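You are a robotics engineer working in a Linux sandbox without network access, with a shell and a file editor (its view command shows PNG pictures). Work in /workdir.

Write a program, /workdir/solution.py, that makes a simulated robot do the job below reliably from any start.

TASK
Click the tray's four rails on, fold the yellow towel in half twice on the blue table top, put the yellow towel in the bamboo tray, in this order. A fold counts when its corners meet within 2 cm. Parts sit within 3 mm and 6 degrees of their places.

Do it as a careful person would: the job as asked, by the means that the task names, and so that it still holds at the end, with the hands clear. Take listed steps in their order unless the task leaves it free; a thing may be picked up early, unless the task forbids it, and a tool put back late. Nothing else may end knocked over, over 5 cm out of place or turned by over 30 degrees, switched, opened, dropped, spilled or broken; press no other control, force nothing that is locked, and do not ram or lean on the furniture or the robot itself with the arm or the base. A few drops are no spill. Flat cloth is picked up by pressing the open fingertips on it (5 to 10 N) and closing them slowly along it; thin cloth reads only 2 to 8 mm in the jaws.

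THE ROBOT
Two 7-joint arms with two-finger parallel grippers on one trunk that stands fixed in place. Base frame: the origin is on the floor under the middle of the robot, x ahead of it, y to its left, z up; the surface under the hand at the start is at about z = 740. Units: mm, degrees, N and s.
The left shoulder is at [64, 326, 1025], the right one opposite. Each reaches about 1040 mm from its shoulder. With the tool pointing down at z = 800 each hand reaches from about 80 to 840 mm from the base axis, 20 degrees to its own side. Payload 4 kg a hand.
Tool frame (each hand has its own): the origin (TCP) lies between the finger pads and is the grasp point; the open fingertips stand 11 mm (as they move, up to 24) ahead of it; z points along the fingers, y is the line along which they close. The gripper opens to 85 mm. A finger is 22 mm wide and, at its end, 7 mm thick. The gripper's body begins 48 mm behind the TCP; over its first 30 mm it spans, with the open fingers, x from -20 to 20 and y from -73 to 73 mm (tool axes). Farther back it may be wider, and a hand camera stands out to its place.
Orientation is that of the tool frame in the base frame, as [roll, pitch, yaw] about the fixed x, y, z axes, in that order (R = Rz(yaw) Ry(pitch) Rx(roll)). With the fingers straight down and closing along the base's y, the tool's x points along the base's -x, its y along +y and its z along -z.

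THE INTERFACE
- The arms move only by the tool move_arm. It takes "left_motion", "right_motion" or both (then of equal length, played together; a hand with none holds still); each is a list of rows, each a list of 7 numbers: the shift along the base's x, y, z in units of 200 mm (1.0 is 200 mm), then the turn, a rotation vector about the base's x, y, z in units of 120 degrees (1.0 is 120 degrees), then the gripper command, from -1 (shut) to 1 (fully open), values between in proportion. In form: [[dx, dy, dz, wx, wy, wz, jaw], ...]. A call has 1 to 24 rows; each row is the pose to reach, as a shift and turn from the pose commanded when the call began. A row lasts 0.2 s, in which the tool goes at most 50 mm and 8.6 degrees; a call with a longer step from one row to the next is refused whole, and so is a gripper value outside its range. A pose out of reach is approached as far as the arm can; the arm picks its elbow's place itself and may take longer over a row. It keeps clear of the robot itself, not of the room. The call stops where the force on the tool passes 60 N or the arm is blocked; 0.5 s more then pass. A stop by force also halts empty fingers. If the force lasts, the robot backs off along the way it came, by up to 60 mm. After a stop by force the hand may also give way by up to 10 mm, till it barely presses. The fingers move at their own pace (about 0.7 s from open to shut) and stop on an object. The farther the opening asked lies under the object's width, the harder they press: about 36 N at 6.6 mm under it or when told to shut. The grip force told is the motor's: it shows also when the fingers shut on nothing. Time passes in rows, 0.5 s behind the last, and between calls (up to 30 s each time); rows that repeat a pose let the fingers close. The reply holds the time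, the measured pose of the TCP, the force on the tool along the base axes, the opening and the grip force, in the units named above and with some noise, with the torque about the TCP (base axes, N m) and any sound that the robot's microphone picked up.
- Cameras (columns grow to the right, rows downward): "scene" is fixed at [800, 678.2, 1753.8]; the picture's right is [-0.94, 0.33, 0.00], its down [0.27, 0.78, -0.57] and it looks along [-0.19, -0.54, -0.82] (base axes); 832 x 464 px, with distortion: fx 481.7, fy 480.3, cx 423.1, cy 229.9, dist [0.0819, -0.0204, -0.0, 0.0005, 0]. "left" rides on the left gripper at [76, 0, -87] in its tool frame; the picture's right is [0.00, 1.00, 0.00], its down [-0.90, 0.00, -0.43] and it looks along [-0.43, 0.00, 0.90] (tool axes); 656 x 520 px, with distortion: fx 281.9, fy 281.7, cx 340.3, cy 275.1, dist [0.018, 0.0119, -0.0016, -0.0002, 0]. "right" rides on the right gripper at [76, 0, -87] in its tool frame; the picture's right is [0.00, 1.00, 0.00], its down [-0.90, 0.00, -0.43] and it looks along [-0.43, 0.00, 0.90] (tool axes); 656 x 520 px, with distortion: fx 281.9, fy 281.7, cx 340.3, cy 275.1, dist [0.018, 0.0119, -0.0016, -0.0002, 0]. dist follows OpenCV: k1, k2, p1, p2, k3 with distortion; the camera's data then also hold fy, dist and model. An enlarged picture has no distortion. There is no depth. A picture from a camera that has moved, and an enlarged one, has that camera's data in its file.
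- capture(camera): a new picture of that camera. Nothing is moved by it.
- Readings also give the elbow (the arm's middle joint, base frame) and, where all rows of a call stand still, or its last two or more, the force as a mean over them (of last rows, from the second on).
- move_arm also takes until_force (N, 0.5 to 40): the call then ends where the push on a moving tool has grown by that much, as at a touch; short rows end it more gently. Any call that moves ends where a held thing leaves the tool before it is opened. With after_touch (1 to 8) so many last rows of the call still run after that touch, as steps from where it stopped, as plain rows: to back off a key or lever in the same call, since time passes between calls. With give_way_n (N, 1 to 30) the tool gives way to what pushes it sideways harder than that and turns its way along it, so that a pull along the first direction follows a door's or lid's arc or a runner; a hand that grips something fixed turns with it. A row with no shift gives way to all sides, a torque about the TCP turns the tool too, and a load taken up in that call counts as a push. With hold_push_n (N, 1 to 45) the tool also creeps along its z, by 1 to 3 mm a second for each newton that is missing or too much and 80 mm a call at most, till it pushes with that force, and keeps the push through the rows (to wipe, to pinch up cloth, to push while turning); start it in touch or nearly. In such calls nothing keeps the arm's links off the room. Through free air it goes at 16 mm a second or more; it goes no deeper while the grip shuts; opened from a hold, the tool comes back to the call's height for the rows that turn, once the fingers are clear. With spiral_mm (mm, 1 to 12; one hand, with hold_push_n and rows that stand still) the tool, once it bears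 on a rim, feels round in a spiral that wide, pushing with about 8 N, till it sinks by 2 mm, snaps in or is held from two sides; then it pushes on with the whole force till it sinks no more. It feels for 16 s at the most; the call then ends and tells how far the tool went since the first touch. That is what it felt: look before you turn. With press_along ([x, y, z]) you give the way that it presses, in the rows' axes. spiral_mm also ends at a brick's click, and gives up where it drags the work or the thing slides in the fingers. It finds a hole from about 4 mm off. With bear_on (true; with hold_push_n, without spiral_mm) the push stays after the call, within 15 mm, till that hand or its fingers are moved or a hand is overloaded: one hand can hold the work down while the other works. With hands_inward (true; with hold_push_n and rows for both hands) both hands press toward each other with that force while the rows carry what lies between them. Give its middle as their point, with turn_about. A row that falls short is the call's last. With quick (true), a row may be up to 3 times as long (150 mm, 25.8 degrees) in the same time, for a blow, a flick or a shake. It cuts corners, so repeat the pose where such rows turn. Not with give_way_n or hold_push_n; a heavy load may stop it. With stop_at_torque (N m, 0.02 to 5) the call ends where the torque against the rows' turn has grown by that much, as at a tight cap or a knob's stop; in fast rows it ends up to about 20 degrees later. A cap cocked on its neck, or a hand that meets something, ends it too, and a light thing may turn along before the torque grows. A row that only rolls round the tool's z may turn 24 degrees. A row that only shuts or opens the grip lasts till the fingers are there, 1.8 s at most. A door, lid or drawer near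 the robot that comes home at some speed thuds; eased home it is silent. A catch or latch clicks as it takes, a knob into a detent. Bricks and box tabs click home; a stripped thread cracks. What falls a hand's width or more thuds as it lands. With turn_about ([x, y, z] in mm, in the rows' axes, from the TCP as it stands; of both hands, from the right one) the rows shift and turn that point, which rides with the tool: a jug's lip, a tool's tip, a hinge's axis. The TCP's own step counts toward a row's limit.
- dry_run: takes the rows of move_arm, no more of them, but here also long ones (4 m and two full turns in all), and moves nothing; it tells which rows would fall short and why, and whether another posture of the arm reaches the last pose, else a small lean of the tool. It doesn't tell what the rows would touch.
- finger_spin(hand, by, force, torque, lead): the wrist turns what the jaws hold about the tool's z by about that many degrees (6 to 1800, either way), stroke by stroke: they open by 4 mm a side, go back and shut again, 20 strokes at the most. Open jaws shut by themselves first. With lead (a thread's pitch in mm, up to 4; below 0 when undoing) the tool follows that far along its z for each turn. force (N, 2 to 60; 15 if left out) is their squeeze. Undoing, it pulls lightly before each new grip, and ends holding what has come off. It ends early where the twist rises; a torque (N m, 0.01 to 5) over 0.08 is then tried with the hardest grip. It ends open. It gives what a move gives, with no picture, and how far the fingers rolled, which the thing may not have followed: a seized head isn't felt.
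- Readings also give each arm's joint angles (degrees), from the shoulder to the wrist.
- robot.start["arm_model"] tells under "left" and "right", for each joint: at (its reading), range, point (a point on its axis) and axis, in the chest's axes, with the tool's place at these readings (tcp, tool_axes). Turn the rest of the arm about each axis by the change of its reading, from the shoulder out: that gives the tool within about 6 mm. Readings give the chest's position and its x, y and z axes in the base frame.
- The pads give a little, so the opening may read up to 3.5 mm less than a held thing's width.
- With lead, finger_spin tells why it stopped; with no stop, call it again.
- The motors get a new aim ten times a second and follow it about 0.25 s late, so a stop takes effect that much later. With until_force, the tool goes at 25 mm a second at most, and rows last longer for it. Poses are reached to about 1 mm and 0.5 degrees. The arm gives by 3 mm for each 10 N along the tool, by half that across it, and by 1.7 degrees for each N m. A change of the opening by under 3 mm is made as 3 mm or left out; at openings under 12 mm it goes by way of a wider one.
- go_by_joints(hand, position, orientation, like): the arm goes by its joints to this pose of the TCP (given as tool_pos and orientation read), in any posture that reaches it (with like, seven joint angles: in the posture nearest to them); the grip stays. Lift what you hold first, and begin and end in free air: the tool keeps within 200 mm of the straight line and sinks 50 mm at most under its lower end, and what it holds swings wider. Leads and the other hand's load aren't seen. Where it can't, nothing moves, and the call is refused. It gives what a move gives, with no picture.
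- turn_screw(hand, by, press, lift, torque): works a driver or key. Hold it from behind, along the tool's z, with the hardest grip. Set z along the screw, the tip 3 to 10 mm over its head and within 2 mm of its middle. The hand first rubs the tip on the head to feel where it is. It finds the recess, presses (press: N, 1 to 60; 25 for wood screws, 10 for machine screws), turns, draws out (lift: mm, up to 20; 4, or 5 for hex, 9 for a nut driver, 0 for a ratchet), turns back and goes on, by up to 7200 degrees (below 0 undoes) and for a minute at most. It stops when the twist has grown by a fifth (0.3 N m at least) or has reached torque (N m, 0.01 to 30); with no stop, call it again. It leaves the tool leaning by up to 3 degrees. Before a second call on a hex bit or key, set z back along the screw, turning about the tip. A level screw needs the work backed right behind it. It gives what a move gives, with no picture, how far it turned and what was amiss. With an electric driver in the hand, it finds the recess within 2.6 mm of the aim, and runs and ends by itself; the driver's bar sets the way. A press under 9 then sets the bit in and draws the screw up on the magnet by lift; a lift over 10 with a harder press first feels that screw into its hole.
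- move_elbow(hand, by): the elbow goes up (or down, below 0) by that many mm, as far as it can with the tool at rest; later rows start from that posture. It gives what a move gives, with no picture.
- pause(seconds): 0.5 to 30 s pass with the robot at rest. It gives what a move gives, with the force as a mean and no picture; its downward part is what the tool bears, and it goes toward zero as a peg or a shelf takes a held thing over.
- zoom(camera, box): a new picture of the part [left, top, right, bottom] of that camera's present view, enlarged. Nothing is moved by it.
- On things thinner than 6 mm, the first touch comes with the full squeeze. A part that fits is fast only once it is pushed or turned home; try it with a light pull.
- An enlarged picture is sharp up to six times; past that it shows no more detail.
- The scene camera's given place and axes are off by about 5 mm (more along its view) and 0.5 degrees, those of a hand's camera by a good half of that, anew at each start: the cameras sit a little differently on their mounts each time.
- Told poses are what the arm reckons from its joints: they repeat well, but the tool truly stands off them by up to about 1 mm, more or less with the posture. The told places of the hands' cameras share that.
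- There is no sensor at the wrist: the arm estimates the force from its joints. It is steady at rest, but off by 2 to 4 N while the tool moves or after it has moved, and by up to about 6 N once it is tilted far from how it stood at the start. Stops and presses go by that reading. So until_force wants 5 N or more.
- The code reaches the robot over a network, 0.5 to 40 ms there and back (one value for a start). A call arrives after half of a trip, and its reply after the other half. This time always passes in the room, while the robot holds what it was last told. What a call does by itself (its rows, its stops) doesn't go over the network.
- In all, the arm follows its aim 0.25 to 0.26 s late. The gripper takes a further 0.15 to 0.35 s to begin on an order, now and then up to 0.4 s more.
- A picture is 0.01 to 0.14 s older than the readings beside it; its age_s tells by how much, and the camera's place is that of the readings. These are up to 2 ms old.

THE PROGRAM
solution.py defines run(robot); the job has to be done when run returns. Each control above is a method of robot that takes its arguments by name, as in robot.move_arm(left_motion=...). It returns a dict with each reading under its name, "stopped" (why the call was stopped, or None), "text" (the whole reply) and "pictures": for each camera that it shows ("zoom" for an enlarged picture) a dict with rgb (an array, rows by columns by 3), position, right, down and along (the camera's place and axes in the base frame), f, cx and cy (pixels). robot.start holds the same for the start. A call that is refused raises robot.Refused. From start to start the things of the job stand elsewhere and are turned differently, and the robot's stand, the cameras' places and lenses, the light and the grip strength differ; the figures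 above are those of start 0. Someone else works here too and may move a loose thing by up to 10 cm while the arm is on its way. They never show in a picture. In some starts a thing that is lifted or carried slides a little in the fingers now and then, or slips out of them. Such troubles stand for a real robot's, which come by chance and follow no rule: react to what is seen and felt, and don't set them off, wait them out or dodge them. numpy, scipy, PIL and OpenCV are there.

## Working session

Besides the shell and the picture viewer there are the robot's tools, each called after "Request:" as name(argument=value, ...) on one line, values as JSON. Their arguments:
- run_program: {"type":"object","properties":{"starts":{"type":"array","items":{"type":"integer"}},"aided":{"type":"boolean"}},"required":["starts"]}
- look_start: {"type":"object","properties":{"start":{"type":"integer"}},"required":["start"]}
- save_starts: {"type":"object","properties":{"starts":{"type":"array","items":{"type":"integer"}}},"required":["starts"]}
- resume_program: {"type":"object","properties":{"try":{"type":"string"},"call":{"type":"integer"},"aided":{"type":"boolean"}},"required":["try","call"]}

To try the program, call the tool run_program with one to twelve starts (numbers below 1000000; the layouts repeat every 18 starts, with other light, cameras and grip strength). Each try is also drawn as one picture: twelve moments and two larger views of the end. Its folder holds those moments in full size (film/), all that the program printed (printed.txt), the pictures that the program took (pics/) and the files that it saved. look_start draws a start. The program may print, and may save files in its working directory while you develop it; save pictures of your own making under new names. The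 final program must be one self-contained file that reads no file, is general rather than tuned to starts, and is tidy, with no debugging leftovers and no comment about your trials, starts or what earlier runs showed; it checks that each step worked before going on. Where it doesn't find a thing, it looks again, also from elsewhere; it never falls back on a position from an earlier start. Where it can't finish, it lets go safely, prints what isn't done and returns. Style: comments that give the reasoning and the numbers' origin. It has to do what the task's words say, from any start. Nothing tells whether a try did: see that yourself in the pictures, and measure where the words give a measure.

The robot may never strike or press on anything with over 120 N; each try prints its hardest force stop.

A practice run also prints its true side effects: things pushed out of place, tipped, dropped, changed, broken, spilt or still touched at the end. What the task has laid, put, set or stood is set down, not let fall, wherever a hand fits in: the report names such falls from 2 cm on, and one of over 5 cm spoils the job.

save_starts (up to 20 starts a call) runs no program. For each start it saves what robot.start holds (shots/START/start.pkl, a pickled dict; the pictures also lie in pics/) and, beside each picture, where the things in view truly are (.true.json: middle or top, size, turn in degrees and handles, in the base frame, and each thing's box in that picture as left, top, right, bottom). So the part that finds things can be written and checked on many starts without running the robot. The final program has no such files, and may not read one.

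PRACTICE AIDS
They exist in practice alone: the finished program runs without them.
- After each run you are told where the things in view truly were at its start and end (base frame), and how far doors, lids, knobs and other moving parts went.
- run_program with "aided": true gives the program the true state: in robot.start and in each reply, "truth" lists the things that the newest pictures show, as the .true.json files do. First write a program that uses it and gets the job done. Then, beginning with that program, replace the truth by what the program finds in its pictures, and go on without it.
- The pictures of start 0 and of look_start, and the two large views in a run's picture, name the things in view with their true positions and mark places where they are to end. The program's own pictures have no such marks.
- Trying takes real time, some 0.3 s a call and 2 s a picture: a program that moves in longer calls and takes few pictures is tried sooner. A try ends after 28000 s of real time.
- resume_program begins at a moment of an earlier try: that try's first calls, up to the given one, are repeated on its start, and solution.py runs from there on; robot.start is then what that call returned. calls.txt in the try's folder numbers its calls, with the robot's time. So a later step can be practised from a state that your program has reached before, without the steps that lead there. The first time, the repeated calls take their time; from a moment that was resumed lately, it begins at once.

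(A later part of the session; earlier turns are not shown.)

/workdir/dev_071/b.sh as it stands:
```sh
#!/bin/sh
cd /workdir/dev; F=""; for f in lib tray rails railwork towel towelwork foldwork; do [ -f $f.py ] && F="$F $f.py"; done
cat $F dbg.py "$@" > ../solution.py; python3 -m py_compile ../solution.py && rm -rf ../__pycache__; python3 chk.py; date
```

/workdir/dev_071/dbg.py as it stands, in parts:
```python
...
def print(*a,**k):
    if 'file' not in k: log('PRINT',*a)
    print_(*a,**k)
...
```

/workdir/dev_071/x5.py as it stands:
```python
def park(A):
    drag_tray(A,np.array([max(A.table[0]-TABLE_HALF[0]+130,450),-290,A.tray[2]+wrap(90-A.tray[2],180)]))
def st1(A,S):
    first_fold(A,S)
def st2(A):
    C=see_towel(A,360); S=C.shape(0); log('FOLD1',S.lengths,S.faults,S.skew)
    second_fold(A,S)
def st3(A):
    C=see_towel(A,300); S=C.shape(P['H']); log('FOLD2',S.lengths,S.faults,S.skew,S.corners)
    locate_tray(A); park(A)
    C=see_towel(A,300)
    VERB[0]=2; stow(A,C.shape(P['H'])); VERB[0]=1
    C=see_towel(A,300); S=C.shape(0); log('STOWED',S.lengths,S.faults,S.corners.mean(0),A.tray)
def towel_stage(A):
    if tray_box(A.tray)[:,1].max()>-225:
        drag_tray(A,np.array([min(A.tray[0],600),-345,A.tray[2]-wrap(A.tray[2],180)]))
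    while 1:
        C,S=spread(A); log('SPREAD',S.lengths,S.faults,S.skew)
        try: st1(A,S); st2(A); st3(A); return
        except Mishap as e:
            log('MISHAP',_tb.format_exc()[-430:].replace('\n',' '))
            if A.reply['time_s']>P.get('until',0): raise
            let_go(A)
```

```bash
cd /workdir/dev; cat foldwork.py x5.py var.py m3.py an4.py
```

```text
# ---------------------------------------------------------------- holding the towel by an edge

# How a hand holds an edge: its fingertips lie depth behind that edge and inset within the side edge.
# turn is its heading less that of the line from the right hand to the left; lean is how it lets go.
Hold = namedtuple("Hold", "depth inset turn lean")
PINCH = 42.0            # so much cloth buckles up between the jaws; less is too stiff
BITE, NIP = 26.0, 18.0  # a corner held flat: the fingertips' depth, and their inset
P = dict(short1={'left': 9.0, 'right': 9.0}, shear=6.0, z1=35.0, inset=20.0, taut1=0.9, crease1={'left': 226.5, 'right': 226.5}, tries=3, tol=3.0, gain=2.0,
         gap2=2.0, short2=6.0, in2=2.0, taut2=0.9, H=65.0, lift=80.0, flat=1, rl=20.0, sl=-12.0, sz=20.0, slean=5.0, sdeep=42.0, sin={'left': 26.0, 'right': 26.0})


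def find_corner(bench, view, guess, outward):
    """The corner of the cloth, within 50 mm of guess, that points in that direction."""
    level = grid(guess, angle(outward), (70, 50), TABLE_Z + 2, 1.0)
    reddish = (view.sample(level, view.red) > 0.22) & view.shows(level) & (bench.inside(level) > 3)
    labels, count = ndimage.label(ndimage.binary_opening(reddish, disc(1)))
    dye = np.bincount(labels[view.sample(level, view.dyed) > 0.5], minlength=count + 2)[1:]
    points = level[labels == 1 + dye.argmax()][:, :2]
    reach = (points - guess) @ unit(outward)
    if dye.max() < 200 or reach.max() > 66:
        raise Mishap("a corner of the towel is not where it should be")
    # The middle of the outermost 4 mm of a right-angled corner lies 3 mm behind its point.
    return points[reach > reach.max() - 4].mean(0) + 3 * unit(outward)


def find_crease(view, guess, ahead):
    """How far beyond guess the cloth ends in that direction."""
    level = grid(guess, angle(ahead), (60, 15), TABLE_Z + 6, 1.0)
    blue = (view.sample(level, view.red) < 0.22) & view.shows(level)
    return float(np.median(np.where(blue.any(0), blue.argmax(0), 120))) - 60


def pinch_edge(bench, holds, corners, heading, inward, lean=2.5, PINCH=PINCH):
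    """One finger pins the cloth, the other stands just off its edge and sweeps that up against the first.
    The jaws lean a little, so that the outer finger surely reaches the top."""
    def astride(corners):
        tips = {h: corners[h] + PINCH * inward - SIDE[h] * holds[h].inset * way(heading) for h in holds}
        return {h: finger_pose(reaching(h, at(tips[h], TABLE_Z + 8), heading + holds[h].turn, lean * inward, PINCH + 12), -inward)
                for h in holds}

    hover(bench, astride(corners), 70)
    seen = {h: find_corner(bench, bench.look(h), corners[h], SIDE[h] * way(heading) - inward) for h in holds}
    if max(dist(seen[h], corners[h]) for h in holds) > 25:
        raise Mishap("the towel has been moved")
    bench.move(**astride(seen))
    bench.move(**{h: bench.q[h] for h in holds}, rest=6, hold_push_n=12)
    bench.move(**{h: [changed(bench.q[h], opening=w, shift=at(inward, 0) * (bench.q[h][6] - w) / 2)
                      for w in np.linspace(bench.q[h][6] - 4, 0, 11)] for h in holds}, rest=2, hold_push_n=12)
    if min(bench.width(h) for h in holds) < 0.7:
        raise Mishap("the fingers missed the cloth")
    return seen


def scoop(bench, hand, corner, heading, inward, bite):
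    """Go under the edge beside the other hand, which holds it up, run along it and take the corner flat
    between the pads. A pinch there would curl the corner and shift its layers. Returns where it lay."""
    def jaws(far, depth, opening, rise=0.0):
        # At 58 degrees the open knuckles just clear the top; the lower finger is 7 mm thick.
        tip = at(corner + far * along + depth * inward, TABLE_Z + 7 + rise)
        return finger_pose(tip_pose(tip, heading - 180, 58 * inward, opening), inward)

    along = way(heading)
    entry = (tip_of(bench.q[OTHER[hand]])[:2] - corner) @ along - 90
    bench.move(**{hand: [jaws(entry, -30, 70, 150 * (bench.q[hand][2] > 850)), jaws(entry, -15, 70)]})
    seen = find_corner(bench, bench.look(hand), corner, -along - inward)
    dbg_seen(bench, corner, seen)
    bench.move(**{hand: jaws(entry, bite + 6, 70)}, step=8)
    corner = corner + along * ((seen - corner) @ along)
    bench.move(**{hand: jaws(NIP, bite, 50)}, step=8)
    bench.move(**{hand: [jaws(NIP, bite, w) for w in (40, 30, 22, 14, 6, 0)]}, rest=2)
    dbg_mark(bench, "scooped", 0)
    return corner


def take_side(bench, corner, crease, inward, holds, layers):
    """Take a side of the folded towel: the left hand pinches it near the crease, where the layers can't
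    shift, and lifts it; the right hand scoops the loose end. Each layer reads 1.2 mm in the jaws."""
    along = unit(crease - corner)
    crease = pinch_edge(bench, {"left": holds["left"]}, {"left": crease - 8 * along}, angle(along), inward, 1.25 * layers)["left"]
    for attempt, rise in enumerate((P['lift'], 25)):
        carry(bench, [{"left": changed(bench.q["left"], shift=at(-rise / 9 * along, rise))}], 12)
        held = scoop(bench, "right", corner, angle(along), inward, holds["right"].depth)
        if abs(bench.width("right") - 1.2 * layers) < 0.2 * layers or attempt or layers > 2:
            break
        q = finger_pose(changed(bench.q["right"], opening=50), inward)
        bench.move(right=[q, changed(q, shift=at(-65 * inward, 0))], step=10)
    if bench.width("right") < 0.7 * layers:
        raise Mishap("the fingers did not get the corner")
    return {"left": crease, "right": held}


def holding(holds, corners, heading, ahead, place, share=1.0):
    """The hands in the upright planes that run ahead from these corners. place(hand) tells how far and
    how high; share is the part of its last lean that a hand has by then."""
    station = {}
    for hand, hold in holds.items():
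        far, high = place(hand)
        spot = corners[hand] - SIDE[hand] * hold.inset * way(heading) + far * ahead
        station[hand] = reaching(hand, at(spot, TABLE_Z + high), heading + hold.turn, share * hold.lean * ahead, 0)
    return station


def ends(middle, heading, width):
    return {h: middle + SIDE[h] * way(heading) * width / 2 for h in HANDS}


def hang_up(bench, holds, corners, heading, inward, goal, turn, height, least=0.35):
    """Peel the cloth off the top by its held edge, and swing it round until that edge stands so high
    over the goal with that heading. The hands keep their distance."""
    sense = np.sign(inward @ across(way(heading)))
    start = (corners["left"] + corners["right"]) / 2
    width = dist(*(tip_of(bench.q[h]) for h in HANDS)) + sum(hold.inset for hold in holds.values())
    stations = []
    for done, rise in ((0.0, 0.12), (0.3, 0.4), (0.6, 0.7), (0.85, 1.0), (1.0, 1.0)):
        turned = heading + done * (turn - heading)
        middle = start + done * (goal - start) + inward * (35 + 0.35 * height * rise) * (1 - done)
        stations.append(holding(holds, ends(middle, turned, width), turned, sense * across(way(turned)),
                                lambda h: (0.0, rise * (height - holds[h].depth)), 1 - (1 - least) * (0.15 + 0.85 * done)))
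    carry(bench, stations, 20)
    bench.move(**stations[-1], rest=8)      # till it has stopped swinging
    return ends(goal, turn, width)


def release(bench, holds, poses, outward, wide=44.0):
    """Open so that the held edge springs flat, with the finger still that could drag it. A hand that
    has a finger under the cloth draws it out before it rises."""
    under = {h: holds[h].lean > 0 for h in holds}
    opened = {h: [finger_pose(changed(poses[h], opening=w), -outward if under[h] else outward)
                  for w in np.linspace(12, 24 if under[h] else wide, 4)] for h in holds}
    bench.move(**opened)
    dbg_mark(bench, "open")
    away = {h: [-(30 + 20 * (holds[h].lean > 45)) * axes(poses[h])[:, 2] * [1, 1, holds[h].lean < 45] + z * UP if under[h]
                else (z + 30) * UP for z in (0, 50)] for h in holds}
    bench.move(**{h: [reaching(h, tip_of(q[-1]) + shift, q[-1][3], q[-1][4:6], q[-1][6]) for shift in away[h]]
                  for h, q in opened.items()}, step=10)
    dbg_mark(bench, "off")


# ---------------------------------------------------------------- folding

class Fold:
    """Lay the lower part of the hanging cloth ahead from about these corners, and the upper part back
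    on it. Turning an edge over would leave the held part tucked under; this way it keeps its face up."""

    def __init__(self, bench, holds, corners, heading, length, overhang=0.0):
        self.bench, self.holds, self.corners, self.heading = bench, holds, corners, heading
        self.ahead = across(way(heading)) * (1 if heading < 80 else -1)
        self.shift = {h: 0.0 for h in HANDS}
        self.crease = (length - overhang) / 2 - 3       # the bend itself takes 6 mm
        self.top = {h: self.crease + overhang - holds[h].depth for h in HANDS}      # from there to the fingertips

    def go(self, place, share, step=15):
        corners = {h: self.corners[h] + self.shift[h] * way(self.heading) for h in HANDS}
        station = holding(self.holds, corners, self.heading, self.ahead, lambda h: place(h, self.top[h]), share)
        carry(self.bench, [station], step)
        return station

    def touch_down(self, brush):
        """The lower edge meets the top at a flat angle, so that it trails instead of stubbing."""
        self.go(lambda h, top: (40 - brush, self.crease + top + 8), 0.35)
        self.go(lambda h, top: (80, self.crease + top - 19), 0.35)

    def lay_lower(self, overshoot=45):
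        self.go(lambda h, top: (self.crease + overshoot, top), 0.3)
        self.go(lambda h, top: (self.crease + 5, top - 2), 0.3)

    def find_corners(self):
        """Each hand goes by its own camera, whose error cancels between taking a corner and laying it.
        Sideways the left just follows the right, so that the held edge is neither stretched nor slack."""
        side, width = way(self.heading), (self.corners["left"] - self.corners["right"]) @ way(self.heading)
        self.corners = {h: find_corner(self.bench, self.bench.look(h), self.corners[h], SIDE[h] * side - self.ahead)
                        for h in HANDS}
        dbg_corners(self.bench, self.corners)
        self.corners["left"] += side * (width - (self.corners["left"] - self.corners["right"]) @ side)

    def lay_upper(self, taut):
        """The crease rolls back while the upper part is drawn taut, and stays once that lies on the lower."""
        self.go(lambda h, top: (self.crease, 0) + taut[h] * top * way(128), 0.6, 12)
        self.go(lambda h, top: (self.crease - 0.73 * top, 0.3 * top), 0.9, 12)

    def lower_lengths(self):
        inset = {h: -SIDE[h] * 35 * way(self.heading) for h in HANDS}
        return {h: self.crease + find_crease(self.bench.look(h), self.corners[h] + self.crease * self.ahead + inset[h], self.ahead)
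                for h in HANDS}

    def set_down(self, short, high):
        return self.go(lambda h, top: (self.crease - top + short[h], high[h]), 1.0, 12)


def first_fold(bench, shape):
    """Take the left hem, and leave the towel with both hems toward the robot."""
    far, near = hem_of(shape)
    heading = angle(far - near)
    inward = -across(way(heading))
    holds = {h: Hold(38.0, P['inset'], 0.0, 0.0) for h in HANDS}
    corners = pinch_edge(bench, holds, {"left": far, "right": near}, heading, inward)
    # The right hand needs 160 mm beside the tray for the second fold.
    middle, ahead = np.array([near_x(bench) + 35, free_y(bench, TOWEL[1] + 130, 60) + 65]), way(0)
    corners = hang_up(bench, holds, corners, heading, inward, middle - 40 * ahead, 90, TOWEL[0] + 30)
    fold = Fold(bench, holds, {h: corners[h] + 40 * ahead for h in HANDS}, 90, TOWEL[0])
    fold.touch_down(40)
    taut, shift = P['taut1'], 0.0
    for attempt in range(P['tries']):
        if attempt:
            fold.go(lambda h, top: (fold.crease - 0.45 * top, 0.7 * top), 0.6)
            fold.shift = {h: 0.0 for h in HANDS}
        fold.lay_lower()
        fold.find_corners()
        fold.shift = {h: shift for h in HANDS}
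        fold.lay_upper({h: taut for h in HANDS})
        errors = {h: length - P['crease1'][h] for h, length in fold.lower_lengths().items()}
        dbg_trial(bench, (taut, shift), list(errors.values()))
        if max(map(abs, errors.values())) <= P['tol']:
            break
        taut = np.clip(taut + (errors["left"] + errors["right"]) / 2 / 190, 0.75, 1.0)
        shift = np.clip(shift - (errors["left"] - errors["right"]) / P['gain'], -30, 30)
    fold.shift = {h: P['shear'] for h in HANDS}
    release(bench, holds, fold.set_down(P['short1'], {h: P['z1'] for h in HANDS}), -ahead)
    bench.towel = middle + ahead * TOWEL[0] / 4


def second_fold(bench, shape):
    """Take the right side, and leave the towel with its corners away from the robot."""
    corner, crease = shape.side(3)
    heading, turn = angle(crease - corner), P['H']
    inward, ahead = across(way(heading)), across(way(turn))
    holds = {"left": Hold(36.0, 26.0, 0.0, -5.0), "right": Hold(BITE, NIP + 7, -180.0, 58.0)}
    corners = take_side(bench, corner, crease, inward, holds, 2)
    middle = np.array([near_x(bench) + 210, free_y(bench, 480, 30)])
    corners = hang_up(bench, holds, corners, heading, inward, middle - 90 * ahead, turn, TOWEL[1] + 30)
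    fold = Fold(bench, holds, {h: corners[h] + 90 * ahead for h in HANDS}, turn, TOWEL[1])
    fold.touch_down(90)
    fold.lay_lower()
    fold.find_corners()
    fold.shift = {'right': P['in2'], 'left': P['in2'] + P['gap2']}
    fold.lay_upper({h: P['taut2'] for h in HANDS})
    dbg_trial(bench, P['taut2'], list(fold.lower_lengths().values()))
    release(bench, holds, fold.set_down({"left": 0, "right": P['short2']}, {"left": 10, "right": 14}), -ahead)
    bench.towel = middle + ahead * TOWEL[1] / 4


def tauten(bench, cloth, corner, crease, inward, behind, by):
    """Hold the crease down with one hand, and stroke the upper layer out toward its corner with the other.
    The fingertip slips once that lies taut."""
    out = unit(corner - crease)
    spots = [[crease + 14 * out] * 2, [corner - behind * out, corner + (by - behind) * out]]
    plan = plan_stroke(bench, [[at(xy + 18 * inward, TABLE_Z + 12) for xy in track] for track in spots])
    if plan:
        slide(bench, cloth, plan)


def shift_towel(bench, cloth, shape, k, middle, twist):
    """Draw the folded towel along by the ends of that side, till it has that middle and is turned by twist.
    Its layers cling to each other more than to the top, so it slides as one piece."""
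    a, b = shape.side(k)
    start, along = shape.corners.mean(0), unit(b - a)
    tracks = [[at(start + t * (middle - start), TABLE_Z + 14) + Rotation.from_euler("z", t * twist, degrees=True).apply(at(spot - start, 0))
               for t in (0, 0.5, 1)] for spot in (a + 26 * along + 26 * across(along), b - 26 * along + 26 * across(along))]
    plan = plan_stroke(bench, tracks, twist=twist)
    if not plan:
        raise Mishap("the towel can't be reached with both hands")
    slide(bench, cloth, plan)
    bench.towel = middle


def stow(bench, shape):
    """Carry the twice folded towel by its crease, where the layers can't shift, and draw it in over the
    tray's far rail. Let down on its end it would buckle; this way it trails and comes to lie flat."""
    left, right = shape.side(1)
    heading, turn = angle(left - right), 90 + wrap(bench.tray[2] - 90, 180)
    inward, ahead = -across(way(heading)), -across(way(turn))
    if P['flat']:
        holds = {"left": Hold(38.0, 26.0, 0.0, P['sl']), "right": Hold(34.0, NIP + 7, -180.0, 58.0)}
        corners = take_side(bench, right, left, inward, holds, 4)
    else:
        holds = {h: Hold(P['sdeep'] - 4, P['sin'][h], 0.0, P['sl']) for h in HANDS}
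        corners = pinch_edge(bench, holds, {"left": left, "right": right}, heading, inward, P['slean'], P['sdeep'])
    corners = hang_up(bench, holds, corners, heading, inward, shape.corners.mean(0), turn, 265)
    if P['flat']:
        holds["right"] = holds["right"]._replace(lean=P['rl'])
    corners = ends(bench.tray[:2], turn, dist(*corners.values()))
    # 140 mm hang from the fingers, which go round the rail's top (106 ahead, 52 high) at about 85 mm.
    for far, high, share in ((155, 225, 0), (150, 165, 0), (106, 140, 0), (60, 123, 0.2), (30, 92, 0.4), (10, 55, 0.7),
                             (-5, 28, 1), (-47, P['sz'], 1)):
        down = holding(holds, corners, turn, ahead, lambda h: (far + holds[h].depth - 38, high), share)
        carry(bench, [down], 15)
    dbg_mark(bench, "down", 0)
    release(bench, holds, down, -ahead, holds["left"].depth - 4)
    bench.towel = bench.tray[:2]
def st2(A):
    C=see_towel(A,360); S=C.shape(0); log('FOLD1',S.lengths,S.faults,S.skew)
    if P.get('iron1'):
        c=S.corners
        tauten(A,C,c[2],c[1],unit(c[0]-c[1]),20,16); tauten(A,C,c[3],c[0],unit(c[1]-c[0]),20,16)
        C=see_towel(A,360); S=C.shape(0); log('IRON1',S.lengths,S.faults,S.skew)
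    second_fold(A,S)
def st3(A):
    C=see_towel(A,300); S=C.shape(P['H']); log('FOLD2',S.lengths,S.faults,S.skew)
    if P.get('iron2'):
        c=S.corners; tauten(A,C,c[3],c[2],unit(c[1]-c[2]),28,14)
        C=see_towel(A,300); S=C.shape(P['H']); log('TAUT2',S.lengths,S.faults,S.skew)
    if P['flat']:
        y=min(170,A.table[1]+TABLE_HALF[1]-165)
        shift_towel(A,C,S,3,np.array([651,y]),90-angle(S.corners[1]-S.corners[2]))
        C=see_towel(A,300); S=C.shape(90); log('SHIFTED',S.lengths,S.faults,S.corners.mean(0))
        goal=[570,y-366]
    else: goal=[max(A.table[0]-TABLE_HALF[0]+130,450),-290]
    locate_tray(A); drag_tray(A,np.array([*goal,A.tray[2]+wrap(90-A.tray[2],180)]))
    C=see_towel(A,300)
    stow(A,C.shape(80))
    C=see_towel(A,300); S=C.shape(0); log('STOWED',S.lengths,S.faults,S.corners.mean(0),A.tray)
def towel_stage(A):
    if tray_box(A.tray)[:,1].max()>-225:
        drag_tray(A,np.array([min(A.tray[0],600),-345,A.tray[2]-wrap(A.tray[2],180)]))
    while 1:
        C,S=spread(A); log('SPREAD',S.lengths,S.faults,S.skew)
        try: first_fold(A,S); st2(A); st3(A); return
        except Mishap as e:
            log('MISHAP',_tb.format_exc()[-430:].replace('\n',' '))
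            if A.reply['time_s']>P.get('until',0): raise
            let_go(A)
COMMON=dict(until=500,iron1=1,sdeep=54.,slean=4.)
VARIANTS=[dict(flat=int(i%3!=2),iron2=i%2,slide_first=int(i>=4)) for i in range(6)]
def layout(robot):
    L=_pickle.load(open('/workdir/dev/layouts.pkl','rb')); t=[t for t in robot.start['truth'] if 'bamboo' in t['name'] and 'centre' in t]
    return min(L,key=lambda k:dist(L[k][1],t[0]['centre'][:2])+abs(wrap(L[k][2]-t[0]['yaw'],180))/3) if t else 0
def run(robot):
    global PICS; PICS=1
    A = Bench(robot)
    try:
        k=layout(robot); v=VARIANTS[k%len(VARIANTS)]; P.update(COMMON); P.update(v)
        survey(A)
        click_rails_on(A)
        log('RAILS DONE',k,v); keep(A)
        towel_stage(A)
    except Exception as e:
        log('FAILED',_tb.format_exc()[-500:])
import re,sys,glob,json,numpy as np
np.set_printoptions(precision=0,suppress=True)
C=lambda l:np.array(json.loads(re.search(r'\[\[.*?\]\]',l).group(0)),float)
fr=lambda a:np.array([[np.cos(np.radians(a)),np.sin(np.radians(a))],[-np.sin(np.radians(a)),np.cos(np.radians(a))]])
S=lambda v:'(%3d %3d)'%tuple(np.round(v))
mx=lambda c:np.linalg.norm(c[:,None]-c,axis=2).max()
for d in sorted(glob.glob(f'/workdir/runs/{sys.argv[1]}_*')):
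    L=open(d+'/log.txt').read().split('\n'); out=d.split('_')[-1]+' '; order=None; tr=[]
    for i,l in enumerate(L):
        if 'RAILS DONE' in l: out+=l.split('DONE')[1][:60]
        if 'SPREAD' in l: tr=[]; out+='\n  '+l[l.index(' '):][:80]
        if 'TRIAL (' in l: tr.append(l.split('TRIAL')[1].replace('crease','')); held=C(L[i+1])[:,2]
        if 'MISHAP' in l or 'PRINT' in l and 'RAILS DONE' in ''.join(L[:i]): out+='\n  ! '+l[-90:]
        if 'FAILED' in l: out+='\n  FAILED '+[x for x in L if x.strip()][-1][-90:]
        try:
            if 'FOLD1' in l:
                c=C(L[i-1]); o=np.argsort(c[:,1]); order=[*sorted(o[:2],key=lambda k:held[k]),*sorted(o[2:],key=lambda k:held[k])]; c=c[order]
                out+='\n  F1'+''.join(tr)+'\n     P1 %s P2 %s'%(S((c[1]-c[0])[:2]),S((c[3]-c[2])[:2]))+l.split('FOLD1')[1]
            if 'IRON1' in l:
                c=C(L[i-1])[order]; out+='\n  ir P1 %s P2 %s'%(S((c[1]-c[0])[:2]),S((c[3]-c[2])[:2]))+l.split('IRON1')[1]+' top '+[x for x in L[:i] if ' see ' in x][-2][-4:]+L[i-1][-4:]
            if ('pinched' in l or 'scooped' in l) and order: out+=' w'+l.split(' w ')[1].split(' tips')[0]
            for tag,a in (('TAUT2',65),('SHIFTED',90),('FOLD2',65),('CYCLE',65),('STOWED',90)):
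                if tag in l:
                    c=C(L[i-1])[order]; r=(c-c[2])[:,:2]@fr(a).T
                    out+='\n  %-6s MAX %2d  P2t %s P1t %s P1b %s '%(tag,round(mx(c)),S(r[3]),S(r[1]),S(r[0]))+l.split(tag)[1].split('[[')[0][:56]
        except Exception as e: out+='\n  ?'+tag
    print(out)
```

```bash
cd /workdir/dev; cat /tmp/o.py; cat offl.py; python3 /tmp/o.py; ./b.sh cx.py x5.py var.py m3.py
```

```text
__name__='x'
exec(open('/workdir/dev/offl.py').read())
Fake.can_do=lambda s,x:True; Fake.part=lambda s:None
class Cl:
    def has_moved(s,v): return False
B=Fake((621,-65),(570,-196,90)); print('SHAKE'); shake_out(B,Cl(),R(390,703,-165,255),1,450)
print('SHAKE2'); shake_out(B,Cl(),R(390,703,-165,255),2,313)
m=np.array([527,65]);S=R(-116,116,-81,81); S=Shape(m+S.corners@np.array([way(P['H']),way(P['H']+90)]),S.faults)
print('SHIFT'); shift_towel(B,Cl(),S,3,np.array([651,170]),25)
S=R(-116,116,-81,81); S=Shape([651,170]+S.corners@np.array([way(90),way(180)]),S.faults); print('STOW'); stow(B,S)
# offline walk through the fold routines with a fake robot: reach and wrist roll
import re,sys
src=''.join(open(f'/workdir/dev/{f}.py').read() for f in 'lib tray rails railwork towel towelwork foldwork'.split()); exec(src)
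def arm(hand,q):
    z=axes(q)[:,2]; w=q[:3]-WRIST*z; line=w-SHOULDER[hand]; span=np.linalg.norm(line); line/=span
    a=np.arccos(np.clip((span**2+FOREARM**2-UPPER_ARM**2)/(2*span*FOREARM),-1,1)); f=line*np.cos(a)-unit(UP-line[2]*line)*np.sin(a)
    x0=unit(f-(f@z)*z); x=axes(q)[:,0]
    return w,w-FOREARM*f,span,np.degrees(np.arccos(f@z)),np.degrees(np.arctan2(np.cross(x,x0)@z,x@x0))
class Fake(Bench):
    def __init__(s,table,tray): s.table=np.array(table,float); s.tray=np.array(tray,float); s.q={h:aside(h) for h in HANDS}
    def width(s,h): return max(4.5,s.q[h][6])
    def look(s,h): return None
    def go_empty(s,drift=0,**g): s.move(**g)
    def move(s,step=0,rest=0,**g):
        P_={h:np.atleast_2d(g[h]) for h in HANDS if h in g}; n=len(next(iter(P_.values())))
        for i in (range(n) if n<4 or len(P_)==2 and P_['left'][0][6]==0 else [n-1]):
            for h in P_: s.q[h]=P_[h][i]
            A={h:arm(h,s.q[h]) for h in HANDS}
            pts={h:np.vstack([np.linspace(A[h][1],A[h][0],12),np.linspace(A[h][0],s.q[h][:3]-100*axes(s.q[h])[:,2],12)]) for h in HANDS}
            if 'hold_push_n' not in g: print('|'.join('%4d %4d %3d h%4d l%3d %3d sp%3d b%3d r%4d'%(*(tip_of(s.q[h])-[0,0,740]),s.q[h][3],*s.q[h][4:6],*A[h][2:]) if h in P_ else ' '*43 for h in HANDS),'gap %d'%np.linalg.norm(pts['left'][:,None]-pts['right'],axis=2).min())
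def find_corner(b,v,g,o): return g
def dbg_corners(*a): pass
def find_crease(*a): return 6
dbg_trial=dbg_mark=dbg_seen=dbg_corners
R=lambda x0,x1,y0,y1:Shape(np.array([[x1,y0],[x1,y1],[x0,y1],[x0,y0]],float),np.zeros(4))
if __name__=='__main__':
    B=Fake((721,-65),(537,-330,90)); print('F1'); first_fold(B,R(432,745,-165,285)); m=B.towel
    print('F2'); second_fold(B,R(m[0]-112,m[0]+112,m[1]-156,m[1]+156)); m=B.towel
    print('ST'); S=R(-112,112,-78,78); S=Shape(m+S.corners@np.array([way(P['H']),way(P['H']+90)]),S.faults); print(S.corners); B.tray[1]=-290; stow(B,S)
SHAKE
 658  175 118 h   0 l  0   0 sp635 b 69 r  14| 435  175 118 h   0 l  0   0 sp645 b 71 r -53 gap 92
 658  175   8 h   0 l  0   0 sp615 b 56 r  14| 435  175   8 h   0 l  0   0 sp626 b 58 r -53 gap 132
 658  125 180 h   0 l  0   0 sp667 b 81 r  18| 435  125 180 h   0 l  0   0 sp627 b 74 r -50 gap 79
 658  -45 380 h   0 l 18 -11 sp703 b 83 r  31| 435  -45 380 h   0 l  0   0 sp632 b 96 r -37 gap 118
 658  265 100 h   0 l  0   0 sp615 b 64 r   5| 435  265 100 h   0 l  1   1 sp702 b 80 r -57 gap 102
 658  185  16 h   0 l  0   0 sp613 b 56 r  13| 435  185  16 h   0 l  0   0 sp634 b 60 r -54 gap 130
 658  185  16 h   0 l  0   0 sp613 b 56 r  13| 435  185  16 h   0 l  0   0 sp634 b 60 r -54 gap 130
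 658  185  96 h   0 l  0   0 sp627 b 66 r  13| 435  185  96 h   0 l  0   0 sp647 b 69 r -54 gap 100
 658  185  96 h   0 l  0   0 sp627 b 66 r  13| 435  185  96 h   0 l  0   0 sp647 b 69 r -54 gap 100
SHAKE2
 470  210 118 h -90 l  0   0 sp454 b 48 r -74| 470 -120 118 h  90 l  0   0 sp484 b 51 r  63 gap 330
 470  210   8 h -90 l  0   0 sp426 b 30 r -74| 470 -120   8 h  90 l  0   0 sp458 b 34 r  63 gap 330
 520  210 125 h -90 l  0   0 sp501 b 53 r -75| 520 -120 125 h  90 l  0   0 sp529 b 56 r  65 gap 330
 553  210 243 h -90 l  0   0 sp581 b 75 r -76| 553 -120 243 h  90 l  0   0 sp605 b 78 r  67 gap 330
 380  210 100 h -90 l  0   0 sp368 b 38 r -69| 380 -120 100 h  90 l  0   0 sp405 b 41 r  56 gap 330
 460  210  16 h -90 l  0   0 sp417 b 30 r -73| 460 -120  16 h  90 l  0   0 sp451 b 34 r  62 gap 330
 460  210  16 h -90 l  0   0 sp417 b 30 r -73| 460 -120  16 h  90 l  0   0 sp451 b 34 r  62 gap 330
 460  210  96 h -90 l  0   0 sp437 b 43 r -73| 460 -120  96 h  90 l  0   0 sp469 b 46 r  62 gap 330
 460  210  96 h -90 l  0   0 sp437 b 43 r -73| 460 -120  96 h  90 l  0   0 sp469 b 46 r  62 gap 330
SHIFT
 614  123 124 h -25 l  0   0 sp611 b 66 r  -4| 538  -39 124 h -25 l  0   0 sp580 b 62 r -56 gap 180
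 614  123  14 h -25 l  0   0 sp590 b 52 r  -4| 538  -39  14 h -25 l  0   0 sp557 b 48 r -56 gap 180
 706  260  94 h   0 l  0   0 sp661 b 72 r   5| 706   79  94 h   0 l  8   5 sp715 b 75 r -32 gap 192
 706  260  94 h   0 l  0   0 sp661 b 72 r   5| 706   79  94 h   0 l  8   5 sp715 b 75 r -32 gap 192
STOW
 585  252  70 h  90 l  5   0 sp511 b 43 r  99| 400 -400 256 h   0 l  0   0 sp459 b 68 r  12 gap 657
 585  252   0 h  90 l  5   0 sp500 b 33 r  99|                                            gap 661
 612  243  80 h  90 l  5   0 sp541 b 47 r  99|                                            gap 655
                                           | 566  153 182 h -90 l 58   0 sp531 b 51 r 146 gap 163
                                           | 581  153  32 h -90 l 58   0 sp538 b 49 r 126 gap 187
                                           | 636  153  32 h -90 l 58   0 sp564 b 46 r 132 gap 156
                                           | 621   72  25 h -90 l 58   0 sp490 b 47 r 114 gap 222
                                           | 604   72   7 h -90 l 58   0 sp484 b 49 r 110 gap 238
 616  258  27 h  90 l-10   0 sp622 b 69 r  95| 616   72  27 h -90 l 52   0 sp494 b 41 r 122 gap 227
 644  259  90 h  90 l -8   0 sp649 b 78 r  95| 644   73  92 h -90 l 42   0 sp536 b 32 r 163 gap 215
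 658  261 158 h  90 l -6   0 sp670 b 86 r  95| 658   74 161 h -90 l 33   0 sp595 b 43 r-155 gap 204
 658  262 227 h  90 l -5   0 sp684 b 94 r  95| 658   75 231 h -90 l 25   0 sp653 b 62 r-137 gap 197
 651  262 227 h  90 l -4   0 sp673 b 90 r  95| 651   76 231 h -90 l 20   0 sp671 b 69 r-133 gap 193
 651  262 227 h  90 l -4   0 sp673 b 90 r  95| 651   76 231 h -90 l 20   0 sp671 b 69 r-133 gap 193
 725 -103 225 h  90 l 18 -11 sp708 b 70 r 123| 721 -289 225 h -90 l  1   0 sp701 b 90 r -93 gap 214
 720 -103 165 h  90 l 15  -9 sp708 b 70 r 123| 716 -289 165 h -90 l  0   0 sp687 b 83 r -93 gap 209
 676 -103 140 h  90 l  9  -6 sp702 b 72 r 125| 672 -289 140 h -90 l  0   0 sp637 b 72 r -93 gap 201
 630 -103 123 h  90 l  2  -3 sp707 b 81 r 126| 626 -289 123 h -90 l  4   0 sp566 b 56 r -94 gap 194
 600 -103  92 h  90 l -3  -1 sp711 b 86 r 127| 596 -289  92 h -90 l  8   0 sp505 b 41 r -94 gap 191
 580 -103  55 h  90 l -6  -1 sp705 b 83 r 126| 576 -289  55 h -90 l 14   0 sp442 b 23 r -97 gap 195
 565 -103  28 h  90 l-10  -1 sp706 b 84 r 125| 561 -289  28 h -90 l 20   0 sp388 b  6 r-112 gap 201
 523 -103  20 h  90 l-12   0 sp683 b 79 r 127| 519 -289  20 h -90 l 20   0 sp346 b  2 r 151 gap 199
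 505 -103  21 h  90 l-12   0 sp670 b 76 r 127| 530 -289  23 h -90 l 20   0 sp358 b  2 r-155 gap 191
 505 -103  51 h  90 l-12   0 sp674 b 79 r 128| 520 -289  51 h -90 l 20   0 sp353 b  5 r-117 gap 194
 505 -103 101 h  90 l-12   0 sp682 b 86 r 128| 520 -289 101 h -90 l 20   0 sp367 b 15 r-103 gap 194
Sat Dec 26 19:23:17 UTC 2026
```

```bash
cd /workdir/dev; cat > var.py <<'E'
COMMON=dict(until=500,iron1=1,sdeep=54.,slean=4.)
VARIANTS=[dict(flat=int(i%3!=2),rl=(-12.,10.,0)[i%3],iron2=i%2,slide_first=int(i>=4)) for i in range(6)]
E
./b.sh cx.py x5.py var.py m3.py; python3 -c "
print([(s,s%18,s%18%6) for s in (126+3,126+6,126+7,126+8,126+9,126+13,126+4,126+10,126+5,126+11,126+12,126+14)])"
```

```text
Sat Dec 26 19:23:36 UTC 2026
[(129, 3, 3), (132, 6, 0), (133, 7, 1), (134, 8, 2), (135, 9, 3), (139, 13, 1), (130, 4, 4), (136, 10, 4), (131, 5, 5), (137, 11, 5), (138, 12, 0), (140, 14, 2)]
```

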